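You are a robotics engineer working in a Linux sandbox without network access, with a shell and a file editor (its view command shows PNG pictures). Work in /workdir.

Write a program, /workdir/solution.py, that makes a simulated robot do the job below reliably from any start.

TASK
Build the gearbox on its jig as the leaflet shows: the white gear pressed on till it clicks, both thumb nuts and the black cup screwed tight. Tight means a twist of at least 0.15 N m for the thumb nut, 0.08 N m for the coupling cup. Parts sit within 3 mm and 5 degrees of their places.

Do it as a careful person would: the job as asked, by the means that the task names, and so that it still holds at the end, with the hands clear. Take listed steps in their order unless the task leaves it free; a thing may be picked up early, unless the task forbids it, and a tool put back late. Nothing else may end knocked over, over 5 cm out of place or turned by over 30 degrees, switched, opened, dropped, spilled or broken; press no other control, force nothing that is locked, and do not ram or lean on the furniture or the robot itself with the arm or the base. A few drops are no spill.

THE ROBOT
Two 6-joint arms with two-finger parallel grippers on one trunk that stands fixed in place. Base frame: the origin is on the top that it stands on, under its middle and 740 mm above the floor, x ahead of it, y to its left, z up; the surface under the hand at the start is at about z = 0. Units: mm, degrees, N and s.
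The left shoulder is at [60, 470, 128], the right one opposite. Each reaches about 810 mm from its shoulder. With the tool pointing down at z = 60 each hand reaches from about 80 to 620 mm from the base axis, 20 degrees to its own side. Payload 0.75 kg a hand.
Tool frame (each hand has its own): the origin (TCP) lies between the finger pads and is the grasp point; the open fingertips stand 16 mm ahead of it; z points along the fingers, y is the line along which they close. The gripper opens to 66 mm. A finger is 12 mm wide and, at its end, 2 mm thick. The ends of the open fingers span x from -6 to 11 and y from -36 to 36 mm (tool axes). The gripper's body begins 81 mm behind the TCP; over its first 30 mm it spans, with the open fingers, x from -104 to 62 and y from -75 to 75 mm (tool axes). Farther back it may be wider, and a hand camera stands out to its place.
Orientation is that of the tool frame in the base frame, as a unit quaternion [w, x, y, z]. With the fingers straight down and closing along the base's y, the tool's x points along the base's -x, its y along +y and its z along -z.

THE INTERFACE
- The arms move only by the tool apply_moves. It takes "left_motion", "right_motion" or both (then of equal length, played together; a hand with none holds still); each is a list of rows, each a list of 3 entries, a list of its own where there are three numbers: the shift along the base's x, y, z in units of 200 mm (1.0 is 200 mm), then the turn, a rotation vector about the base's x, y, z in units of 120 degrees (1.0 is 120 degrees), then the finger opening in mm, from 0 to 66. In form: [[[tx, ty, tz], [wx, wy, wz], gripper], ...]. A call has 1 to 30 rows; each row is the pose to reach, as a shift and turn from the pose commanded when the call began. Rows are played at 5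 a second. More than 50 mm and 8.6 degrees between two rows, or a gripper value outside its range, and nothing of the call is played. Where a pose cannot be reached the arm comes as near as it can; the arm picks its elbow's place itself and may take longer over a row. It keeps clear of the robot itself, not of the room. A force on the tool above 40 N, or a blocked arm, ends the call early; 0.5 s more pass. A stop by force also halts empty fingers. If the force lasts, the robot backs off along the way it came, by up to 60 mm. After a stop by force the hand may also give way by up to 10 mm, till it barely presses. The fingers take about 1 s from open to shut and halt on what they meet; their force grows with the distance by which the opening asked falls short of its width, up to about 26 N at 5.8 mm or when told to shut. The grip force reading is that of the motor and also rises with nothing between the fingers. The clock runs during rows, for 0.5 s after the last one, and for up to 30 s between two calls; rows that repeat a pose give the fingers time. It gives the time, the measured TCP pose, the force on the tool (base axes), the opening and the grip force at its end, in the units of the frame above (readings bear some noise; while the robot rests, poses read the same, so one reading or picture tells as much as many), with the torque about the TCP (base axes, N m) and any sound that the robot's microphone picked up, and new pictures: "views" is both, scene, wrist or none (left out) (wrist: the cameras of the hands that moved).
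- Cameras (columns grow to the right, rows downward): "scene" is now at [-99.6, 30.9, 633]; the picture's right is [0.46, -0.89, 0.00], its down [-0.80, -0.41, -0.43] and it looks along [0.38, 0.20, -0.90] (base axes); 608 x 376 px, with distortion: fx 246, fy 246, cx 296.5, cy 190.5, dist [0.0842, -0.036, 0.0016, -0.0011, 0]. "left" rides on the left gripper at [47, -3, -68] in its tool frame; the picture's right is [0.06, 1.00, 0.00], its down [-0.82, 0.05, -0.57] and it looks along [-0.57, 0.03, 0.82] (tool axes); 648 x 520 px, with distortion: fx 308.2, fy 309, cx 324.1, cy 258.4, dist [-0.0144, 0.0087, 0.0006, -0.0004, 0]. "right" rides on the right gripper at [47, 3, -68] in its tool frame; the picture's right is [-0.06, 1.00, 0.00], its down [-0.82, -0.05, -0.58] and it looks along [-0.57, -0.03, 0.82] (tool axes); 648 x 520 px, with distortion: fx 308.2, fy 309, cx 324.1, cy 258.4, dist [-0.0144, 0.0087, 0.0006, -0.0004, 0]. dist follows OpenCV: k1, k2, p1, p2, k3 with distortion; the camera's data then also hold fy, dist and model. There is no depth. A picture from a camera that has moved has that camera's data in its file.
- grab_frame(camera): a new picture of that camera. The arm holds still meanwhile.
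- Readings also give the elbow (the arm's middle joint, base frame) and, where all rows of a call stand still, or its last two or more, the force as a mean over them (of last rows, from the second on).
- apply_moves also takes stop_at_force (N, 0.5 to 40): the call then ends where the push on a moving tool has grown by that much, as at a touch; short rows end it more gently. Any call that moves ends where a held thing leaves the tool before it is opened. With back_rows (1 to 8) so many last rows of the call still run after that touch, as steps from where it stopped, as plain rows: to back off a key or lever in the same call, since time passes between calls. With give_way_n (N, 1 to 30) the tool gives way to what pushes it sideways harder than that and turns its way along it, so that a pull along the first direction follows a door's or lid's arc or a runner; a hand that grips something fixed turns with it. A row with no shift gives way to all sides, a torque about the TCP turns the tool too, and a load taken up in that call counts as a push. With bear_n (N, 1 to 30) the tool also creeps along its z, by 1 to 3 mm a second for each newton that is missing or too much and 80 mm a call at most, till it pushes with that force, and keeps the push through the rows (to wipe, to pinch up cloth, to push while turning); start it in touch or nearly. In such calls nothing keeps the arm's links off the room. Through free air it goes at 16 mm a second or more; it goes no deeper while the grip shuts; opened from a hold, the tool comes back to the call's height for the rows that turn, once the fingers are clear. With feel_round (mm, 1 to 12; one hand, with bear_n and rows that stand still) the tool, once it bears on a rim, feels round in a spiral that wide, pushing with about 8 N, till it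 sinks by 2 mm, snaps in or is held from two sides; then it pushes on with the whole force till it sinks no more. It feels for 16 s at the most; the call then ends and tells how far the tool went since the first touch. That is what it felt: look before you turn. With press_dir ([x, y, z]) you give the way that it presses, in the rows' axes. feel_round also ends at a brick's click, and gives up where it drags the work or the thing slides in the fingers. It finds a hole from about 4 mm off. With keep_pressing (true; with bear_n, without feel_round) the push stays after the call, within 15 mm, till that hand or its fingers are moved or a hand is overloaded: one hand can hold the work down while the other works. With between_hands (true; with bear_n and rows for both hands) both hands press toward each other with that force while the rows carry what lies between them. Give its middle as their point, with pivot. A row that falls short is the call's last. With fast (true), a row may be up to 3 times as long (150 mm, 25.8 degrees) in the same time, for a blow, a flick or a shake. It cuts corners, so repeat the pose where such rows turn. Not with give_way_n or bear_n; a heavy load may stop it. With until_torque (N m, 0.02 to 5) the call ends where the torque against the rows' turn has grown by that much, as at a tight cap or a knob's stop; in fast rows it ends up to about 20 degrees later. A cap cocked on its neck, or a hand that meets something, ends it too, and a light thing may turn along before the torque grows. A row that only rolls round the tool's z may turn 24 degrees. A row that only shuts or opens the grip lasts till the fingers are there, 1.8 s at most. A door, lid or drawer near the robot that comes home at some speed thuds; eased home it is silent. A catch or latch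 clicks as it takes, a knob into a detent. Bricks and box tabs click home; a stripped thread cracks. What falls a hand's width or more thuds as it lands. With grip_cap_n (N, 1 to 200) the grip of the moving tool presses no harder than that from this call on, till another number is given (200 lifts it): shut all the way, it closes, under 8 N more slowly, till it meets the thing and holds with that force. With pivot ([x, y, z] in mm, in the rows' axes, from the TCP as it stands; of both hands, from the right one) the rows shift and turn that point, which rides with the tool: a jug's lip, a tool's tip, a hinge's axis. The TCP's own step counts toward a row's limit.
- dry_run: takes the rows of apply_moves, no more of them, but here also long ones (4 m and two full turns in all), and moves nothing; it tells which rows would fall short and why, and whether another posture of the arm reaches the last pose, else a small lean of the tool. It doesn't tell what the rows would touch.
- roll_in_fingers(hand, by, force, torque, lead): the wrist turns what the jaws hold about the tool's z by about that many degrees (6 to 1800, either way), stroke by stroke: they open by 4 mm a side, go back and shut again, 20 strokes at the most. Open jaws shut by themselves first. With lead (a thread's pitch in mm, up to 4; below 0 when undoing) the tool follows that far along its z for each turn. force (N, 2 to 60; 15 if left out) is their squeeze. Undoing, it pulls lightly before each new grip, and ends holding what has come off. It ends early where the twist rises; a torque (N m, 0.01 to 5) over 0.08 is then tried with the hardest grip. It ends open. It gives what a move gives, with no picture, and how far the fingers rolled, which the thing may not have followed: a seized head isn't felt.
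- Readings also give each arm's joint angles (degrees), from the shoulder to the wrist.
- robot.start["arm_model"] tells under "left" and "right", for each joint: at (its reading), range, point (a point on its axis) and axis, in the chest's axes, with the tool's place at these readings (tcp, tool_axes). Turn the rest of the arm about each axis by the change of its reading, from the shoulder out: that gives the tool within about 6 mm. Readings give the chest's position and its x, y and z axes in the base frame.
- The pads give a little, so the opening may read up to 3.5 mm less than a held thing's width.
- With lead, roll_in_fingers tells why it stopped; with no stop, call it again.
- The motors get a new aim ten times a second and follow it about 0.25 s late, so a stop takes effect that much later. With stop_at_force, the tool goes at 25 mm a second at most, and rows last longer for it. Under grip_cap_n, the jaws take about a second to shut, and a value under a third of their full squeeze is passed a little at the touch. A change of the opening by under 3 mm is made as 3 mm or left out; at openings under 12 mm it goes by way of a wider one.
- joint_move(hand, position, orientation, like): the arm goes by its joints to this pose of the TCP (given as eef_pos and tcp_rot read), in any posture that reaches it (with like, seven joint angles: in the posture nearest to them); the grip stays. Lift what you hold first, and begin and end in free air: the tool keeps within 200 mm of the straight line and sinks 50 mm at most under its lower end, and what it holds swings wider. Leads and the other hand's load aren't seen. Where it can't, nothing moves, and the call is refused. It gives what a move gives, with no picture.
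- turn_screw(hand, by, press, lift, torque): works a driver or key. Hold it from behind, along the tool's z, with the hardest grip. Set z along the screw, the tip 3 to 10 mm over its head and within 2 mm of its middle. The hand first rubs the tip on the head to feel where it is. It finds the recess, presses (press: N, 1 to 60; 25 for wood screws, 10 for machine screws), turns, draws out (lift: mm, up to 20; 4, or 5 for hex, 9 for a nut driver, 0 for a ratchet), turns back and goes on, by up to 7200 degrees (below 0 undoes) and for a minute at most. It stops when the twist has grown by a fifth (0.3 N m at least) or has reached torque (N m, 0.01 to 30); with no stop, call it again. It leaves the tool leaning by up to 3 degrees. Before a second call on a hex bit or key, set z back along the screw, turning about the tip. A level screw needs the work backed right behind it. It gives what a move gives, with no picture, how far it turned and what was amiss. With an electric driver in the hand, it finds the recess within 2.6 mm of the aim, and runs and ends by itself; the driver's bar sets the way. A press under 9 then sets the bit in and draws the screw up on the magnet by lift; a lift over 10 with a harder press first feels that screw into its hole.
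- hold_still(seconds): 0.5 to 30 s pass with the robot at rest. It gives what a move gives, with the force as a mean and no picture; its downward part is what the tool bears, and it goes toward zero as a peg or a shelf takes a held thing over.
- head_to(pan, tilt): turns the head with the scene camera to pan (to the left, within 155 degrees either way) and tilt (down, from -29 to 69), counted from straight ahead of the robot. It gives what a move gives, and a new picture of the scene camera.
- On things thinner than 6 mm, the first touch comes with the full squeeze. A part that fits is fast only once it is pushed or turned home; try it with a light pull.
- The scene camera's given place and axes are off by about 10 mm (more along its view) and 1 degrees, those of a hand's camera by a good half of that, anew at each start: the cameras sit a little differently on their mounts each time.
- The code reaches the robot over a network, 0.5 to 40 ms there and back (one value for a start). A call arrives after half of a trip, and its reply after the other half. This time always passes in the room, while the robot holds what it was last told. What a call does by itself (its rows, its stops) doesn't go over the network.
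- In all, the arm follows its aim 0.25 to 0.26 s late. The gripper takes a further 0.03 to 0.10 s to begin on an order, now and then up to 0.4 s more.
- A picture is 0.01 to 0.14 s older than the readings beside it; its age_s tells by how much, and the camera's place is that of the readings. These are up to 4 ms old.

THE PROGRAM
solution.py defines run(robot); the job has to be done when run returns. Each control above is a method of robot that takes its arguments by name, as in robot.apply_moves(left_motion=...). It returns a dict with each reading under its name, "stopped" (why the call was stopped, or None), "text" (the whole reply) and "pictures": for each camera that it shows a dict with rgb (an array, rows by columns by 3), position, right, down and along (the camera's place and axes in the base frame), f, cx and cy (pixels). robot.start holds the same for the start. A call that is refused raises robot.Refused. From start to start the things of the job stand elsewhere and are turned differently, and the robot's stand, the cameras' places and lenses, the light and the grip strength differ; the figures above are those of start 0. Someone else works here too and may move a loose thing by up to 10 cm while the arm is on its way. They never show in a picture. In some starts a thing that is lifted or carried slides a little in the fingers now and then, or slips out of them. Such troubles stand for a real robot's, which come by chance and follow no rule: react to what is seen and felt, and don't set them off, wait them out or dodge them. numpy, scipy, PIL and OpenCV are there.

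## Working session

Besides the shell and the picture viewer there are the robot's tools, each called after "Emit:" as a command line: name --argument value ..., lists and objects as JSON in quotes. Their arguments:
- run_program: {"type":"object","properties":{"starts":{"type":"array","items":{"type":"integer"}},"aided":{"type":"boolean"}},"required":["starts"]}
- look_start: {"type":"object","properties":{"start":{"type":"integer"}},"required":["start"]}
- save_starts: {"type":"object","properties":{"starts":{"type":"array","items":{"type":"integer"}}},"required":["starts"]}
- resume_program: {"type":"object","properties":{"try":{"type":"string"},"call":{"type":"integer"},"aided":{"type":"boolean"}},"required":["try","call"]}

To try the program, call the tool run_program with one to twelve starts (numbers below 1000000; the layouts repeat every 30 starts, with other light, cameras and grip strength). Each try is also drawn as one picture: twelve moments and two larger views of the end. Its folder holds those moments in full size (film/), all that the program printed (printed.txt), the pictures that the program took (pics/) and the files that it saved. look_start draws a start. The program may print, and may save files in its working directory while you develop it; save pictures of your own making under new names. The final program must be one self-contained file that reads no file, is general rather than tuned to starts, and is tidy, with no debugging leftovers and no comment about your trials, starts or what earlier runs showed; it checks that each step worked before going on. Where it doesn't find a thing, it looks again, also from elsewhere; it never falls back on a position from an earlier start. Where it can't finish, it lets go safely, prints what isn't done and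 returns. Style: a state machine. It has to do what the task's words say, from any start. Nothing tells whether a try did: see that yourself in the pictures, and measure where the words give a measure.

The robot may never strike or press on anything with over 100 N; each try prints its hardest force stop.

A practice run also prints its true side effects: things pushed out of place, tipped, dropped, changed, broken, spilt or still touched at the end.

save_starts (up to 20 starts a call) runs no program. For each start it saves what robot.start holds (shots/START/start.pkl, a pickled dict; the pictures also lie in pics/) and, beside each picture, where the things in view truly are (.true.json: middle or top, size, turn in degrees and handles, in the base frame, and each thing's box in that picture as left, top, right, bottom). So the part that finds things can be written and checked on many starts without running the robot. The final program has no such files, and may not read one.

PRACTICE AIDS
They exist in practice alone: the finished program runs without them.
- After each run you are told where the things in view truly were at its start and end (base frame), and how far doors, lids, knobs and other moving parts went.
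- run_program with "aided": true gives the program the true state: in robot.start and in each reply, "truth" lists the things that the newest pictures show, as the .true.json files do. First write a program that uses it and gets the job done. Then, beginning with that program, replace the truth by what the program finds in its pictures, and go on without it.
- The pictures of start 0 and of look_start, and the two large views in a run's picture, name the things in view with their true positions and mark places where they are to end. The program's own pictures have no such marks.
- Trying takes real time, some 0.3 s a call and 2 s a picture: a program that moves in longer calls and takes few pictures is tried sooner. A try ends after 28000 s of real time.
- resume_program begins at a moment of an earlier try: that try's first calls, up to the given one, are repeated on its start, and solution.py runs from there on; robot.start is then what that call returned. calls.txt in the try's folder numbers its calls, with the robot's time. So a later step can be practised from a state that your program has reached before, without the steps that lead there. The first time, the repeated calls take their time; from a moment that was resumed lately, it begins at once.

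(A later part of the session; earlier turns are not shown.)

```bash
cd /workdir && ls -la . src dev && wc -l src/*.py dev/*.py && cat src/10_geometry.py
```

```text
.:
total 84
drwxr-xr-x  9 agent agent  4096 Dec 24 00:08 .
drwxr-xr-x 22 root  root   4096 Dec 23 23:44 ..
drwxr-xr-x  2 agent agent  4096 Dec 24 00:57 dev
drwxr-xr-x  2 agent agent  4096 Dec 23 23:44 pics
drwxr-xr-x 32 agent agent  4096 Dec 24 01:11 runs
drwxr-xr-x 32 agent agent  4096 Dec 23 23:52 shots
-rw-r--r--  1 agent agent 42982 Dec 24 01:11 solution.py
drwxr-xr-x  2 agent agent  4096 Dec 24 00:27 src
drwxr-xr-x  3 agent agent  4096 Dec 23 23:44 start0
drwxr-xr-x  2 agent agent  4096 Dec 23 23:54 v

dev:
total 188
drwxr-xr-x 2 agent agent  4096 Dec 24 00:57 .
drwxr-xr-x 9 agent agent  4096 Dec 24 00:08 ..
-rw-r--r-- 1 agent agent   452 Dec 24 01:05 an3.py
-rw-r--r-- 1 agent agent   505 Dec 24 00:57 an_settle.py
-rw-r--r-- 1 agent agent 20975 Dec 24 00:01 ba2.pkl
-rw-r--r-- 1 agent agent  7536 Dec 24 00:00 ba2.py
-rw-r--r-- 1 agent agent  1097 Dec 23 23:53 base0.py
-rw-r--r-- 1 agent agent   598 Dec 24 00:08 build.py
-rw-r--r-- 1 agent agent   860 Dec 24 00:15 crops.py
-rw-r--r-- 1 agent agent  1832 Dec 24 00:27 data.py
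-rw-r--r-- 1 agent agent   387 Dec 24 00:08 dbg.py
-rw-r--r-- 1 agent agent  3317 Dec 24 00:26 dimfit.py
-rw-r--r-- 1 agent agent  3210 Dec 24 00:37 dimfit2.py
-rw-r--r-- 1 agent agent  1387 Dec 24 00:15 dims.py
-rw-r--r-- 1 agent agent   672 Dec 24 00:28 exp1.py
-rw-r--r-- 1 agent agent  1066 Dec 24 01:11 exp2.py
-rw-r--r-- 1 agent agent   794 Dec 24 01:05 exp3.py
-rw-r--r-- 1 agent agent  7364 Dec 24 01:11 exp_common.py
-rw-r--r-- 1 agent agent  1708 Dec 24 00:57 exp_settle.py
-rw-r--r-- 1 agent agent  2310 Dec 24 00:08 exp_survey.py
-rw-r--r-- 1 agent agent  2290 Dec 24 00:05 fing.py
-rw-r--r-- 1 agent agent  2864 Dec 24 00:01 geo.py
-rw-r--r-- 1 agent agent  1385 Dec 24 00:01 kin1.py
-rw-r--r-- 1 agent agent  1141 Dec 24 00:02 kin2.py
-rw-r--r-- 1 agent agent   888 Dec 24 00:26 layouts.py
-rw-r--r-- 1 agent agent 34550 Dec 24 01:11 lib.py
-rw-r--r-- 1 agent agent  1220 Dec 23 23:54 mont.py
-rw-r--r-- 1 agent agent   919 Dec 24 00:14 sagfit.py
-rw-r--r-- 1 agent agent   654 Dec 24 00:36 show.py
-rw-r--r-- 1 agent agent   526 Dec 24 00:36 showheld.py
-rw-r--r-- 1 agent agent  1139 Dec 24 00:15 side.py
-rw-r--r-- 1 agent agent   786 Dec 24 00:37 stiff.py

src:
total 48
drwxr-xr-x 2 agent agent  4096 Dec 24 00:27 .
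drwxr-xr-x 9 agent agent  4096 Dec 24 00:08 ..
-rw-r--r-- 1 agent agent  3291 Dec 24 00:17 10_geometry.py
-rw-r--r-- 1 agent agent 11319 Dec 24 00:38 20_vision.py
-rw-r--r-- 1 agent agent  2933 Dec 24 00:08 30_jig.py
-rw-r--r-- 1 agent agent  4473 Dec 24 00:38 35_parts.py
-rw-r--r-- 1 agent agent 12138 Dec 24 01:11 40_arm.py
   116 src/10_geometry.py
   249 src/20_vision.py
    55 src/30_jig.py
    98 src/35_parts.py
   243 src/40_arm.py
     9 dev/an3.py
     8 dev/an_settle.py
   101 dev/ba2.py
    21 dev/base0.py
    11 dev/build.py
    17 dev/crops.py
    34 dev/data.py
     8 dev/dbg.py
    45 dev/dimfit.py
    46 dev/dimfit2.py
    25 dev/dims.py
    14 dev/exp1.py
    17 dev/exp2.py
    13 dev/exp3.py
   112 dev/exp_common.py
    26 dev/exp_settle.py
    36 dev/exp_survey.py
    38 dev/fing.py
    52 dev/geo.py
    24 dev/kin1.py
    18 dev/kin2.py
    14 dev/layouts.py
   778 dev/lib.py
    20 dev/mont.py
    23 dev/sagfit.py
    10 dev/show.py
    10 dev/showheld.py
    27 dev/side.py
    11 dev/stiff.py
  2329 total
import cv2
import numpy as np
from scipy.spatial import ConvexHull
from scipy.spatial.transform import Rotation


# ---------------------------------------------------------------- geometry

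UP = np.array([0.0, 0.0, 1.0])
inverse = np.linalg.inv
norm = np.linalg.norm


def turn(vector):
    """Rotation matrix of a rotation vector in degrees."""
    return cv2.Rodrigues(np.radians(np.asarray(vector, float)))[0]


def turn_vector(matrix):
    return Rotation.from_matrix(matrix).as_rotvec(degrees=True)


def pose(position=(0, 0, 0), rotation=None):
    frame = np.eye(4)
    frame[:3, 3] = position
    if rotation is not None:
        frame[:3, :3] = rotation
    return frame


def flat_pose(x, y, yaw=0.0, z=0.0):
    return pose((x, y, z), turn(yaw * UP))


def apply(frame, points):
    return np.asarray(points, float) @ frame[:3, :3].T + frame[:3, 3]


def shifted(frame, by):
    return pose(by) @ frame


def gap_between(start, end):
    """The shift and the turn from one pose to another."""
    return np.r_[end[:3, 3] - start[:3, 3], turn_vector(end[:3, :3] @ start[:3, :3].T)]


def unit(vector):
    return vector / max(norm(vector), 1e-9)


def wrap(angle):
    return (angle + 180) % 360 - 180


def heading(vector):
    return np.degrees(np.arctan2(vector[1], vector[0]))


def direction(angle):
    return np.array([np.cos(np.radians(angle)), np.sin(np.radians(angle)), 0.0])


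def swing(start, end):
    """Rotation vector of the shortest turn from one direction to another."""
    axis = np.cross(start, end)
    return unit(axis) * np.degrees(np.arctan2(norm(axis), np.dot(start, end)))


def tilt_of(frame):
    return norm(swing(UP, frame[:3, 2]))


def pointing_down(yaw, lean=(0, 0, 0)):
    """Tool axes with the camera looking toward yaw, leaned by a rotation vector."""
    return turn(lean) @ turn(yaw * UP) @ np.diag([-1.0, 1.0, -1.0])


def lean_toward(bearing, angle):
    """The lean that swings the fingertips toward a bearing."""
    return -angle * direction(bearing + 90)


def grid(*axes):
    return np.stack(np.meshgrid(*axes, indexing="ij"), -1).reshape(-1, len(axes)).astype(float)


def jacobian(function, x, step=1e-3):
    base = function(x)
    return base, np.stack([(function(x + step * e) - base) / step for e in np.eye(len(x))], -1)


class Solid:
    """A convex body, kept as its corners and its bounding planes."""

    def __init__(self, corners):
        self.corners = np.asarray(corners, float)
        self.planes = np.unique(ConvexHull(self.corners).equations.round(5), axis=0)

    def hides(self, points, eye):
        """Which points have this body between them and the eye."""
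        start = points @ self.planes[:, :3].T + self.planes[:, 3]
        slope = eye @ self.planes[:, :3].T + self.planes[:, 3] - start
        crossing = -start / np.where(abs(slope) < 1e-9, 1e-9, slope)
        enter = np.where(slope < 0, crossing, 0).max(1).clip(0)
        leave = np.where(slope >= 0, crossing, 1).min(1).clip(None, 1)
        return (leave - enter) * norm(eye - points, axis=1) > 0.5


def box(x, y, z):
    return Solid(grid(x, y, z))


def cylinder(radius, bottom, top, at=(0, 0)):
    rim = [np.add(at, radius * direction(a)[:2]) for a in range(0, 360, 20)]
    return Solid([(*p, z) for p in rim for z in (bottom, top)])
```

```bash
cd /workdir && cat src/20_vision.py src/30_jig.py
```

```text
# ---------------------------------------------------------------- pictures and outlines
# An outline is an array with a row for each sample: point, tangent and contrast.
# Seen from the camera, the inside lies to the left of the tangent.

ANY, DARK, LIGHT, BLUE, NOT_BLUE, RED, NOT_RED, YELLOW, GREY, DULL = range(10)
CONTRASTS = np.array([
    [0, 0, 0], [0.5, 0.5, 0.3], [-0.5, -0.5, -0.3], [1.2, 0, -0.8], [-1.2, 0, 0.8],
    [-1.3, 1.3, 0], [1.3, -1.3, 0], [-0.4, -0.4, 1.5], [1.2, 0, -1.2], [1.2, -0.3, -0.3],
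], np.float32)
FAINTEST_EDGE = 7.0
TIP = 15.5
PAD_X = 3.0


def samples(points, tangents, contrast):
    return np.column_stack([points, np.broadcast_to(tangents, np.shape(points)),
                            np.full(len(points), contrast)])


def line(start, end, contrast, count):
    start, end = np.asarray(start, float), np.asarray(end, float)
    share = (np.arange(count)[:, None] + 1) / (count + 1)
    return samples(start + share * (end - start), unit(end - start), contrast)


def ring(radius, z, contrast, count, at=(0, 0)):
    angle = np.arange(count) * 2 * np.pi / count
    cos, sin = np.cos(angle), np.sin(angle)
    points = np.column_stack([at[0] + radius * cos, at[1] + radius * sin, np.full(count, z)])
    return samples(points, np.column_stack([-sin, cos, 0 * cos]), contrast)


def rectangle(x, y, z, contrast, spacing):
    corners = np.array([(x[0], y[0], z), (x[1], y[0], z), (x[1], y[1], z), (x[0], y[1], z)])
    return np.vstack([line(a, b, contrast, max(2, int(norm(b - a) / spacing)))
                      for a, b in zip(corners, np.roll(corners, -1, 0))])


def facing(outline, eye):
    """Which samples of a level outline top a wall that the eye can see."""
    return ((eye - outline[:, :3]) * np.cross(outline[:, 3:6], UP)).sum(1) > 0


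def silhouette(top, bottom, eye):
    """The outer edge of an upright prism, from the outline of its top."""
    edge = top.copy()
    edge[facing(top, eye), 2] = bottom
    return edge


def flanks(radius, bottom, top, contrast, count, eye, at=(0, 0)):
    """The two sides of an upright cylinder."""
    toward = eye[:2] - at
    if norm(toward) < 1.5 * radius:
        return np.zeros((0, 7))
    half = np.degrees(np.arccos(radius / norm(toward)))
    right, left = (at + radius * direction(heading(toward) + s * half)[:2] for s in (1, -1))
    return np.vstack([line((*right, bottom), (*right, top), contrast, count),
                      line((*left, top), (*left, bottom), contrast, count)])


def drum(radius, bottom, top, contrast, count, eye, at=(0, 0)):
    return np.vstack([silhouette(ring(radius, top, contrast, count, at), bottom, eye),
                      flanks(radius, bottom, top, contrast, int((top - bottom) / 3), eye, at)])


def finger_outline(gap):
    corners = np.array([(14.2, 12.7, -10), (9.2, 1.95, 15), (9.2, 0, 15), (-0.7, 0, 15.1),
                        (-16.9, 4.5, -29.9)]) + (0, gap / 2, 0)
    edges = []
    for side in (-1, 1):
        for first, count in ((0, 14), (2, 5), (3, 14)):
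            ends = corners[first:first + 2] * (1, side, 1)
            edges.append(line(*ends[::side], DARK, count))
    return np.vstack(edges)


def finger_solids(gap):
    blade = np.vstack([grid((-1.2, 9.9), (-0.2, 2.6), (15.6,)), grid((-29, 25), (6, 36), (-60,))])
    root = grid((-28, 30), (2.5, 50), (-60, -44))
    return [Solid((corners + (0, gap / 2, 0)) * (1, side, 1))
            for corners in (blade, root) for side in (-1, 1)]


class View:
    """A hand camera's picture with the joint angles at which it was taken."""

    def __init__(self, arm, picture, joints, gap):
        self.arm, self.joints, self.gap = arm, joints, gap
        self.rgb = picture["rgb"]
        self.size = np.array(self.rgb.shape[1::-1])
        self.focal = np.array([picture["f"], picture.get("fy", picture["f"])])
        self.centre = np.array([picture["cx"], picture["cy"]]) - 0.5
        self.distortion = np.asarray(picture.get("dist", np.zeros(5)), float)
        self.fingers = finger_solids(gap)

    @property
    def tool(self):
        return self.arm.tool_at(self.joints)

    @property
    def camera(self):
        return self.tool @ self.arm.mount

    def pixels(self, points):
        """Projects points that are given in the camera's frame."""
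        flat = (points[..., :2] / points[..., 2:].clip(1e-3)).clip(-3, 3)
        x, y = flat[..., 0], flat[..., 1]
        k1, k2, p1, p2 = self.distortion[:4]
        r = x * x + y * y
        gain = 1 + k1 * r + k2 * r * r
        return self.centre + self.focal * np.stack(
            [x * gain + 2 * p1 * x * y + p2 * (r + 2 * x * x),
             y * gain + p1 * (r + 2 * y * y) + 2 * p2 * x * y], -1)

    def project(self, points):
        return self.pixels(apply(inverse(self.camera), points))

    def on_plane(self, pixels, z):
        """Where the rays of these pixels meet the level z."""
        flat = (np.reshape(pixels, (-1, 1, 2)) - self.centre) / self.focal
        flat = cv2.undistortPoints(flat, np.eye(3), self.distortion).reshape(-1, 2)
        camera = self.camera
        rays = np.column_stack([flat, np.ones(len(flat))]) @ camera[:3, :3].T
        return camera[:3, 3] + rays * (z - camera[2, 3]) / rays[:, 2:].clip(None, -1e-3)

    def sees(self, points, bodies=()):
        """Which points are in the picture and not behind the fingers or a (pose, solids) body."""
        pixels, eye = self.project(points), self.camera[:3, 3]
        seen = ((pixels > 3) & (pixels < self.size - 4)).all(1)
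        for frame, solids in [(self.tool, self.fingers), *bodies]:
            back = inverse(frame)
            for solid in solids:
                seen &= ~solid.hides(apply(back, points), apply(back, eye))
        return seen

    def colours(self, pixels):
        """The colours at a two-dimensional array of pixel positions."""
        pixels = pixels.astype(np.float32)
        return cv2.remap(self.rgb, pixels[..., 0], pixels[..., 1], cv2.INTER_CUBIC,
                         borderMode=cv2.BORDER_REPLICATE).astype(np.float32)


def edge_strength(change, contrast):
    """How well each outward change of colour (sample, place, rgb) suits its sample."""
    contrast = contrast.astype(int)
    signed = np.einsum("spc,sc->sp", change, CONTRASTS[contrast])
    return np.where(contrast[:, None] == ANY, 0.7 * norm(change, axis=2), signed)


def trace(view, outline, frame):
    """Pixels and outward normals of an outline whose frame is given in the camera's."""
    pixels = view.pixels(apply(frame, outline[:, :3]))
    along = view.pixels(apply(frame, outline[:, :3] + 0.1 * outline[:, 3:6])) - pixels
    along /= norm(along, axis=1)[:, None].clip(1e-9)
    return pixels, along[:, ::-1] * (-1, 1)


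def edges_near(view, pixels, normals, contrast, reach):
    """Offsets along the normals and strengths of the edges near each sample."""
    steps = np.arange(-reach - 1, reach + 1.01, 0.5)
    across = pixels[:, None] + steps[None, :, None] * normals[:, None]
    along = (normals[:, ::-1] * (-1, 1))[:, None]
    profile = sum(view.colours(across + side * along) for side in (-1, 0, 1)) / 3
    strength = edge_strength(profile[:, 2:] - profile[:, :-2], contrast)
    before, here, after = strength[:, :-2], strength[:, 1:-1], strength[:, 2:]
    peak = (here >= before) & (here > after) & (here > FAINTEST_EDGE)
    bend = (before - 2 * here + after).clip(None, -1e-6)
    return steps[2:-2] + (0.25 * (before - after) / bend).clip(-0.5, 0.5), here * peak


class Fit:
    """Fits the parameters x of place(x), a pose, so that an outline lies on the edges seen.

    outline_for(eye) gives the outline, spread the expected size of each parameter,
    and trials a set of parameters to begin the search from.
    """

    def __init__(self, view, outline_for, place, spread, reaches=(4, 2.5, 1.5), trials=None,
                 solids=(), bodies=(), shown=None):
        self.view, self.outline_for, self.place = view, outline_for, place
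        self.solids, self.bodies, self.shown = solids, bodies, shown or view.sees
        self.to_camera = inverse(view.camera)
        self.prior = np.diag(1 / np.square(np.asarray(spread, float)))
        self.x = np.zeros(len(spread))
        self.support, self.count, self.share = 0.0, 0, 0.0
        self.error = np.asarray(spread, float)
        if trials is not None:
            self.search(np.pad(trials, ((0, 0), (0, len(spread) - trials.shape[1]))))
        for reach in reaches:
            self.refine(reach)
        self.pose = place(self.x)

    def visible(self):
        frame = self.place(self.x)
        outline = self.outline_for(inverse(self.to_camera @ frame)[:3, 3])
        seen = self.shown(apply(frame, outline[:, :3]), [(frame, self.solids), *self.bodies])
        self.count, self.share = seen.sum(), seen.mean()
        return outline[seen]

    def linearised(self, outline):
        """Pixels, normals and the pixels' motion with each parameter."""
        pixels, motion = jacobian(lambda x: self.view.pixels(
            apply(self.to_camera @ self.place(x), outline[:, :3])), self.x)
        return pixels, trace(self.view, outline, self.to_camera @ self.place(self.x))[1], motion

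    def search(self, trials):
        outline = self.visible()
        if len(outline) < 8:
            return
        pixels, normals, motion = self.linearised(outline)
        places = pixels[:, None] + np.einsum("sck,tk->stc", motion, trials)
        step = 1.3 * normals[:, None]
        change = self.view.colours(places + step) - self.view.colours(places - step)
        score = np.tanh(edge_strength(change, outline[:, 6]) / 50).mean(0)
        score -= 0.004 * (trials @ self.prior * trials).sum(1)
        self.x = trials[np.argmax(score)].copy()

    def refine(self, reach):
        outline = self.visible()
        if len(outline) < 8:
            self.support = 0.0
            return
        pixels, normals, motion = self.linearised(outline)
        slopes = np.einsum("sck,sc->sk", motion, normals)
        offsets, strength = edges_near(self.view, pixels, normals, outline[:, 6], reach)
        rows, step = np.arange(len(outline)), np.zeros(len(self.x))
        for width in reach * np.array([0.8, 0.6, 0.45, 0.35, 0.3]):
            misses = offsets - (slopes @ step)[:, None]
            best = np.argmax(strength / (1 + (misses / (2 * width)) ** 2), axis=1)
            found, miss = offsets[rows, best], misses[rows, best]
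            weight = 3 * np.tanh(strength[rows, best] / 25) / (1 + (miss / width) ** 2) ** 2
            certainty = slopes.T @ (slopes * weight[:, None]) + self.prior
            step = np.linalg.solve(certainty, slopes.T @ (weight * found) - self.prior @ self.x)
        self.x = self.x + step
        self.error = np.sqrt(np.diag(inverse(certainty)))
        self.outline = outline
        self.hits = (strength[rows, best] > 0) & (abs(found - slopes @ step) < 0.9)
        self.support = self.hits.mean()
        self.matches = [a[self.hits] for a in
                        (outline[:, :3], pixels + found[:, None] * normals, normals)]


def nudged(frame):
    """place(x) for a shift along the base's axes and a turn about the frame's origin."""
    def place(x):
        x = np.pad(x, (0, 6 - len(x)))
        return pose(frame[:3, 3] + x[:3], turn(x[3:]) @ frame[:3, :3])
    return place
# ---------------------------------------------------------------- the jig
# Its frame lies on the bench under the plate's middle, with the label toward -x.

PLATE_TOP, BASE_TOP, POCKET_FLOOR, SHOULDER_TOP, POST_TOP = 8.0, 19.9, 15.2, 45.9, 68.3
INPUT_Y, OUTPUT_Y = 21.5, -16.2
POSTS_Y = (62.3, -60.55)
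JIG_SOLIDS = [box((-38, 38), (-96, 96), (0, PLATE_TOP)),
              box((-20.8, 20.8), (-71.4, 73), (0, BASE_TOP)),
              *(cylinder(7.5, 0, SHOULDER_TOP, (0, y)) for y in POSTS_Y),
              *(cylinder(3.0, 0, POST_TOP, (0, y)) for y in POSTS_Y)]


def jig_outline(eye):
    parts = [silhouette(rectangle((-38, 38), (-96, 96), PLATE_TOP, BLUE, 5), 0, eye),
             rectangle((-34.74, -25.52), (-30.3, 30.2), PLATE_TOP, LIGHT, 3),
             rectangle((-20.8, 20.8), (-71.4, 73), BASE_TOP, ANY, 5)]
    for y in (INPUT_Y, OUTPUT_Y):
        parts.append(ring(13.9, BASE_TOP, ANY, 24, (0, y)))
    for y in POSTS_Y:
        parts += [ring(2.62, POST_TOP, ANY, 10, (0, y)), ring(7.4, SHOULDER_TOP, ANY, 16, (0, y)),
                  flanks(7.45, BASE_TOP, SHOULDER_TOP, ANY, 4, eye, (0, y))]
    for corner in grid((-30.15, 30.15), (-88.37, 88.37)):
        parts.append(ring(3.48, 9.7, NOT_BLUE, 8, corner))
    return np.vstack(parts)


def blobs(mask, smallest):
    """The convex hulls of a mask's larger patches."""
    contours = cv2.findContours(mask.astype(np.uint8), cv2.RETR_EXTERNAL, cv2.CHAIN_APPROX_SIMPLE)[0]
    return [cv2.convexHull(c)[:, 0] for c in contours if cv2.contourArea(c) > smallest]


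def blue_rectangles(view, z):
    """Middle, length, width and heading of each blue patch, taken to lie at the level z."""
    rgb = cv2.GaussianBlur(view.rgb, (0, 0), 1).astype(np.float32)
    blue = rgb[..., 2] - rgb[..., 0] > 0.06 * (rgb[..., 2] + rgb[..., 0]) + 3
    for hull in blobs(cv2.morphologyEx(blue.astype(np.uint8), cv2.MORPH_CLOSE, np.ones((5, 5))), 200):
        middle, (a, b), angle = cv2.minAreaRect(view.on_plane(hull, z)[:, :2].astype(np.float32))
        yield np.array(middle), max(a, b), min(a, b), angle + (0 if a > b else 90)


def fit_jig(view, guess, slack):
    """Fits the jig's whole pose, starting up to slack mm from the guess."""
    span = np.arange(-slack, slack + 0.1, 1.0)
    return Fit(view, jig_outline, nudged(guess), [slack, slack, slack] + [slack / 5] * 3,
               (9, 6, 4, 2.5, 1.5, 1.5), grid(span, span, (-slack / 2, 0, slack / 2)), JIG_SOLIDS)


def find_jig(views):
    """The best fit of the jig in any of these views, or None."""
    fits = [fit_jig(view, flat_pose(*middle, angle + quarter), 12)
            for view in views for middle, length, width, angle in blue_rectangles(view, PLATE_TOP)
            if 160 < length < 235 and 58 < width < 110 for quarter in (90, -90)]
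    fits = [fit for fit in fits if fit.support > 0.55 and fit.share > 0.5]
    return max(fits, key=lambda fit: fit.support * np.sqrt(fit.share), default=None)
```

```bash
cd /workdir && cat src/35_parts.py src/40_arm.py
```

```text
# ---------------------------------------------------------------- the parts
# A part's frame lies under its middle. The bridge's y runs toward its shorter end.

BRIDGE_POCKETS_Y, BRIDGE_HOLE_Y, BRIDGE_BLOCK_Y = (20.6, -17.05), 61.4, (-36.1, 39.6)


def teeth(count, module, z, contrast):
    """The tips and flanks of a spur gear's teeth."""
    pitch = count * module / 2
    tooth = np.array([(pitch + module, 0, z, 0, 1, 0, contrast),
                      (pitch, -0.68 * module, z, 0.94, 0.34, 0, contrast),
                      (pitch, 0.68 * module, z, -0.94, 0.34, 0, contrast)])
    spins = [turn(UP * 360 * k / count) for k in range(count)]
    return np.vstack([samples(tooth[:, :3] @ s.T, tooth[:, 3:6] @ s.T, contrast) for s in spins])


def bearing_outline(eye):
    return np.vstack([ring(10.85, 8, RED, 48), ring(6.87, 8, NOT_RED, 32)])


def spacer_outline(eye):
    return np.vstack([drum(8.0, 0, 8, RED, 40, eye), ring(5.05, 8, DULL, 24)])


def nut_outline(eye):
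    return np.vstack([ring(3.15, 13, DARK, 24), drum(11.6, 3, 13, YELLOW, 48, eye)])


def gear_outline(eye):
    holes = [ring(2.4, 9, DARK, 10, 13 * direction(a)[:2]) for a in range(0, 360, 45)]
    return np.vstack([ring(4.85, 9, DARK, 24), *holes])


def cup_outline(eye):
    rim = ring(9.8, 28, DARK, 48)
    return np.vstack([rim, ring(6.6, 28, DARK, 24), flanks(9.8, 8, 28, DARK, 6, eye)])


def input_shaft_outline(eye):
    return np.vstack([teeth(16, 1.25, 26, ANY), ring(3.5, 76, ANY, 24), flanks(4, 61, 75, GREY, 8, eye)])


def output_shaft_outline(eye):
    return np.vstack([teeth(44, 1.25, 24.5, DARK), ring(3.7, 57, ANY, 32)])


def bridge_outline(eye):
    rim = rectangle((-18.9, 18.9), (-72, 72), 8, BLUE, 4)
    rim[(rim[:, 1] > BRIDGE_BLOCK_Y[0]) & (rim[:, 1] < BRIDGE_BLOCK_Y[1]), 2] = 12
    parts = [silhouette(rim, 0, eye)]
    parts += [line((-19, y, 12), (19, y, 12), ANY, 8) for y in BRIDGE_BLOCK_Y]
    parts += [ring(3.15, 8, DARK, 16, (0, y)) for y in (BRIDGE_HOLE_Y, -BRIDGE_HOLE_Y)]
    for y in BRIDGE_POCKETS_Y:
        parts += [ring(6.25, 8, ANY, 20, (0, y)), ring(13.7, 12, ANY, 24, (0, y))]
    return np.vstack(parts)


class Kind:
    """What is known of a kind of part. Its look repeats with each period of yaw."""

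    def __init__(self, name, outline, solids, period, width, tips_at, held_at):
        self.name, self.outline, self.solids, self.period = name, outline, solids, period
        self.width, self.tips_at, self.held_at = width, tips_at, held_at
        corners = np.vstack([solid.corners for solid in solids])
        self.radius, self.height = norm(corners[:, :2], axis=1).max(), corners[:, 2].max()


BEARING = Kind("bearing", bearing_outline, [cylinder(13, 0, 7.8)], 0, 26, 2.5, PAD_X)
SPACER = Kind("spacer", spacer_outline, [cylinder(7.8, 0, 7.8)], 0, 16, 2.5, PAD_X)
NUT = Kind("thumb nut", nut_outline, [cylinder(11.3, 0, 12.8)], 0, 23, 3, 0)
GEAR = Kind("white gear", gear_outline, [cylinder(20.5, 0, 8.8)], 45, 41, 2.5, PAD_X)
CUP = Kind("cup", cup_outline, [cylinder(9.5, 0, 27.8)], 0, 19, 10, 0)
INPUT_SHAFT = Kind("input shaft", input_shaft_outline,
                   [cylinder(8.4, 12, 25.8), cylinder(4.8, 0, 60), cylinder(3.4, 0, 75.8)], 22.5, 9.6, 42, PAD_X)
OUTPUT_SHAFT = Kind("output shaft", output_shaft_outline,
                    [cylinder(26.5, 14, 23.8), cylinder(4.6, 0, 55.8)], 360 / 44, 9.6, 35, PAD_X)
BRIDGE = Kind("bridge", bridge_outline, [box((-18.5, 18.5), (-71.5, 71.5), (0, 7.8))], 360, 38, 2.5, PAD_X)


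def spun(frame, about):
    """place(x) for a shift in x and y, a spin of the part, a shift in z and a tilt."""
    within = inverse(about) @ frame

    def place(x):
        x = np.pad(x, (0, 6 - len(x)))
        return about @ pose(x[[0, 1, 3]], turn((*x[4:], 0))) @ within @ flat_pose(0, 0, x[2])
    return place


def fit_part(view, kind, guess, spread, about=None, bodies=()):
    """Fits a part near a guess; spread is that of the parameters of spun."""
    about = pose(guess[:3, 3]) if about is None else about
    spans = [np.linspace(-s, s, 2 * int(np.ceil(s / 0.7)) + 1) for s in spread[:2]]
    trials = grid(*spans, np.linspace(-0.4, 0.4, 9) * spread[2] if kind.period else [0])
    yaws = np.arange(0, kind.period - 1, 7.5) if 0 < kind.period < 360 else [0]
    fits = [Fit(view, kind.outline, spun(guess @ flat_pose(0, 0, yaw), about), spread,
                (4, 3, 2, 1.5), trials, kind.solids, bodies) for yaw in yaws]
    return max(fits, key=lambda fit: fit.support)
# ---------------------------------------------------------------- the arms

SHOULDERS = {"left": np.array([60.0, 470.0, 128.0]), "right": np.array([60.0, -470.0, 128.0])}
JOINT_AXES = np.eye(3)[[2, 1, 1, 2, 1, 2]]
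LINKS = np.array([(0, 0, 0), (59.55, 0, 300), (0, 0, 200), (0, 0, 100), (0, 0, 199.75), (0, 0, 0)])
MIRRORED = JOINT_AXES[:, 2] > 0
FRICTION = np.array([0.15, 0.5, 0.38, 0.2, 0.25, 0.2])
TREMOR = np.array([0.25, 0.8, -0.7, 0.35, 0.45, 0.6])
STIFFNESS = np.array([0.75, 4.6, 4.0, 0.18, 0.65, 0.18])
OPEN = 66.0


def forward(side, joints):
    rotation, position = np.eye(3), SHOULDERS[side]
    for axis, link, angle in zip(JOINT_AXES, LINKS, joints):
        rotation = rotation @ turn(axis * angle)
        position = position + rotation @ link
    return pose(position, rotation)


def wrist_offset(side, tool):
    return tool[:3, 3] - LINKS[4, 2] * tool[:3, 2] - SHOULDERS[side]


def backward(side, tool):
    """Joint angles for a tool pose, with the elbow up."""
    wrist = wrist_offset(side, tool)
    upper, fore, span = norm(LINKS[1]), LINKS[2, 2] + LINKS[3, 2], norm(wrist)
    crook = np.arctan2(LINKS[1, 0], LINKS[1, 2])
    at_shoulder = np.arccos(np.clip((upper**2 + span**2 - fore**2) / (2 * upper * span), -1, 1))
    at_elbow = np.arccos(np.clip((upper**2 + fore**2 - span**2) / (2 * upper * fore), -1, 1))
    shoulder, elbow = np.degrees([np.arctan2(norm(wrist[:2]), wrist[2]) - at_shoulder - crook,
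                                  np.pi - at_elbow + crook])
    forearm = turn(heading(wrist) * UP) @ turn((0, shoulder + elbow, 0))
    hand = Rotation.from_matrix(forearm.T @ tool[:3, :3]).as_euler("ZYZ", degrees=True)
    return np.array([heading(wrist), shoulder, elbow, *hand])


def finer_joints(side, tool, angles):
    """The joint angles that best fit both rounded readings, of the tool and of the joints."""
    angles = np.delete(angles, 2) * np.where(MIRRORED & (side == "left"), -1, 1)

    def misses(joints):
        return np.r_[gap_between(tool, forward(side, joints)), joints - angles]
    miss, slopes = jacobian(misses, angles)
    return angles - np.linalg.lstsq(slopes, miss, rcond=None)[0]


def sag(joints):
    """How far each joint rests beyond its command under the arm's weight."""
    upper, fore = np.sin(np.radians([joints[1] + 11, joints[1] + joints[2]]))
    return np.array([0, 0.55 * upper + 0.3 * fore, 0.85 * fore, 0, 0, 0])


class Arm:
    """One arm. Poses are true ones: the readings are corrected by what its camera has seen."""

    def __init__(self, robot, side):
        self.robot, self.side = robot, side
        self.base, self.offsets = np.eye(4), np.zeros(6)
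        self.read(robot.start)
        self.command = self.joints - sag(self.joints)
        self.opening = OPEN
        picture = robot.start["pictures"][side]
        axes = np.column_stack([picture[name] for name in ("right", "down", "along")])
        camera = pose(picture["position"], Rotation.from_matrix(axes).as_matrix())
        self.mount = self.given_mount = inverse(forward(side, self.joints)) @ camera

    def read(self, reply):
        self.reply = reply
        w, x, y, z = reply[self.side + "_tcp_rot"]
        tool = pose(reply[self.side + "_eef_pos"], Rotation.from_quat([x, y, z, w]).as_matrix())
        self.joints = finer_joints(self.side, tool, reply[self.side + "_joint angles"])
        self.gap = reply[self.side + "_finger_gap"]
        self.force = np.array(reply[self.side + "_wrist_force"])

    def tool_at(self, joints):
        return self.base @ forward(self.side, joints + self.offsets)

    def joints_for(self, tool):
        return backward(self.side, inverse(self.base) @ tool) - self.offsets

    @property
    def tool(self):
        return self.tool_at(self.joints)

    def reaches(self, tool):
        joints = self.joints_for(tool)
        return (norm(wrist_offset(self.side, inverse(self.base) @ tool)) < 592
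                and joints[1] < 67 and joints[2] < 172 and abs(joints[3]) < 100
                and 15 < joints[4] < 122 and abs(joints[5]) < 168)

    def play(self, commands, opening=None, **options):
        """Sends joint commands as rows of tool poses."""
        self.opening = self.opening if opening is None else opening
        start = forward(self.side, self.command)
        rows = []
        for command in commands:
            tool = forward(self.side, command)
            rows.append([((tool[:3, 3] - start[:3, 3]) / 200).tolist(),
                         (turn_vector(tool[:3, :3] @ start[:3, :3].T) / 120).tolist(),
                         float(self.opening)])
        self.read(self.robot.apply_moves(**{self.side + "_motion": rows}, **options))
        self.command = np.array(commands[-1])
        LOG.append(dict(side=self.side, cmd=self.command, q=self.joints, tool=self.tool, reply={k: v for k, v in self.reply.items() if k != "pictures"}))  #DBG

    def stance(self, tool):
        """A pose as bearing and distance from the shoulder, height, yaw and lean."""
        offset = tool[:3, 3] - SHOULDERS[self.side]
        lean = swing(-UP, tool[:3, 2])
        joints = self.joints_for(tool)
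        near = joints[0] - joints[5]
        yaw = near + wrap(heading(-turn(-lean) @ tool[:3, 0]) - near)
        return np.array([heading(offset), norm(offset[:2]), offset[2], yaw, *lean])

    def way(self, start, end, count):
        """Poses from start to end, in an arc round the shoulder and within the wrist's range."""
        stances = np.linspace(self.stance(start), self.stance(end), count + 1)[1:]
        return [pose(SHOULDERS[self.side] + s[1] * direction(s[0]) + s[2] * UP,
                     pointing_down(s[3], s[4:])) for s in stances]

    def move(self, *goals, step=35.0, opening=None, rest=0, **options):
        """Goes through these poses, leading each joint by its sag and friction."""
        commands, tool, joints = [self.command], self.tool, self.joints
        lead = (self.command - joints + sag(joints)).clip(-FRICTION, FRICTION)
        for goal in goals:
            count = int(np.ceil(max(norm(goal[:3, 3] - tool[:3, 3]) / step,
                                    norm((self.stance(goal) - self.stance(tool))[3:]) / 7.5, 1)))
            for tool in self.way(tool, goal, count):
                previous, joints = joints, self.joints_for(tool)
                lead = (lead + 8 * (joints - previous) * FRICTION).clip(-FRICTION, FRICTION)
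                commands += self.within_limits(commands[-1], joints - sag(joints) + lead)
        last, end = commands[-2:]
        commands[-1:] = [last + share * (end - last) for share in (0.6, 0.88, 1)]
        commands = commands[1:] + commands[-1:] * rest
        for first in range(0, len(commands), 22):
            self.play(commands[first:first + 22], opening, **options)
            if self.reply["stopped"]:
                self.command = self.joints - sag(self.joints)
                return False
        return True

    def within_limits(self, start, end):
        """The commands after start up to end, each no farther than a row may go."""
        change = inverse(forward(self.side, start)) @ forward(self.side, end)
        count = int(max(norm(change[:3, 3]) / 48, norm(turn_vector(change[:3, :3])) / 8.3)) + 1
        return list(np.linspace(start, end, count + 1)[1:])

    def settle(self, goal, within=1.0, point=(0, 0, TIP), twist=1.0, tries=8):
        """Comes to the goal with a dying tremor, which leaves the joints clear of their friction."""
        wanted = self.joints_for(goal)
        centre = wanted - sag(wanted)
        tremor = [centre + TREMOR * size for size in (1, 1, -0.8, -0.8, 0.6, 0.6, -0.4, 0)]
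        for attempt in range(tries):
            self.play(self.within_limits(self.command, tremor[0]) + tremor[1:])
            self.command = centre + (0.5 if attempt else 0.8) * (self.joints - wanted)
            miss = apply(self.tool, point) - apply(goal, point)
            if max(norm(miss[:2]), abs(miss[2])) < within and abs(gap_between(goal, self.tool)[5]) < twist:
                return True
        return False

    def yielding(self, joints, force, point):
        """How far the joints give way when a point of the tool bears down with this force."""
        slopes = jacobian(lambda q: apply(self.tool_at(q), point), joints)[1]
        return -force * np.degrees(slopes[2]) / 1000 / STIFFNESS

    def bear(self, goal, force, point=(0, 0, TIP), rows=8, tremor=1.0):
        """Goes toward the goal and bears down there, trembling so that nothing sticks."""
        wanted = self.joints_for(goal)
        end = wanted - sag(wanted) + self.yielding(wanted, force, point)
        ramp = [*np.linspace(self.command, end, rows + 1)[1:], end, end, end]
        sizes = [1] * rows + [0.8, 0.4, 0]
        self.play([command + (FRICTION + 0.2) * tremor * size * (-1) ** k
                   for k, (command, size) in enumerate(zip(ramp, sizes))])

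    def grip(self, opening, **options):
        self.play([self.command], opening, **options)

    def look(self):
        self.play([self.command], views="wrist")
        VIEWS.append(dict(side=self.side, pic=self.reply["pictures"][self.side], q=self.joints, gap=self.gap, truth=self.reply.get("truth"), call=len(LOG), tag=TAG[0], cal=(self.base, self.offsets, self.mount)))  #DBG
        return View(self, self.reply["pictures"][self.side], self.joints, self.gap)


class Calibration:
    """Finds an arm's joint offsets, its camera's mount and the jig's pose from pictures."""

    SPREAD = np.array([2.5] * 5 + [5.0] * 3 + [0.5] * 3 + [100.0, 100.0, 20.0])

    def __init__(self, arm, jig):
        self.arm, self.first_jig, self.jig = arm, jig, jig
        self.x = np.zeros(14)
        self.sights, self.fingers = [], None

    def unpack(self, x):
        return (np.array([0, *x[:5]]), nudged(self.arm.given_mount)(x[5:11]),
                self.first_jig @ flat_pose(*x[11:]))

    def add_fingers(self, views):
        """Fits the open fingers, which stand still in the picture while all else changes."""
        blend = View(self.arm, {"rgb": np.median([v.rgb for v in views], axis=0).astype(np.uint8),
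                                "f": 1, "cx": 0, "cy": 0}, views[0].joints, views[0].gap)
        blend.focal, blend.centre, blend.distortion = views[0].focal, views[0].centre, views[0].distortion
        camera, mounted, span = blend.camera, nudged(self.arm.given_mount), np.arange(-13, 13.1, 1.0)
        fit = Fit(blend, lambda eye: finger_outline(blend.gap), lambda x: camera @ inverse(mounted(x)),
                  self.SPREAD[5:11], (9, 6, 4, 2.5, 1.5), grid(span, span, span),
                  shown=lambda points, bodies: np.ones(len(points), bool))
        if fit.support > 0.7:
            self.fingers = fit
            self.x[5:11] = fit.x
            self.solve()
        return fit.support > 0.7

    def add_jig(self, view):
        """Uses this view if the jig is clearly seen in it."""
        fit = fit_jig(view, self.jig, 6 if len(self.sights) > 3 else 24)
        if fit.support < 0.55 or fit.share < 0.4:
            return False
        self.add_sight(fit)
        return True

    def add_sight(self, fit):
        self.sights.append(fit)
        self.solve()

    def misses(self, x):
        offsets, mount, jig = self.unpack(x)
        seen = [(fit, inverse(forward(self.arm.side, fit.view.joints + offsets) @ mount) @ jig)
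                for fit in self.sights]
        if self.fingers:
            seen.append((self.fingers, inverse(mount)))
        return np.concatenate([
            ((fit.view.pixels(apply(frame, fit.matches[0])) - fit.matches[1]) * fit.matches[2]).sum(1)
            for fit, frame in seen])

    def solve(self):
        prior = np.diag(1 / self.SPREAD**2)
        for width in (100, 100, 3, 1, 1):
            misses, slopes = jacobian(self.misses, self.x)
            weighted = slopes.T * (0.3 / (1 + (misses / width) ** 2))
            self.x = self.x - np.linalg.solve(weighted @ slopes + prior, weighted @ misses + prior @ self.x)
        self.arm.offsets, self.arm.mount, self.jig = self.unpack(self.x)
        self.miss = np.median(abs(self.misses(self.x)))
```

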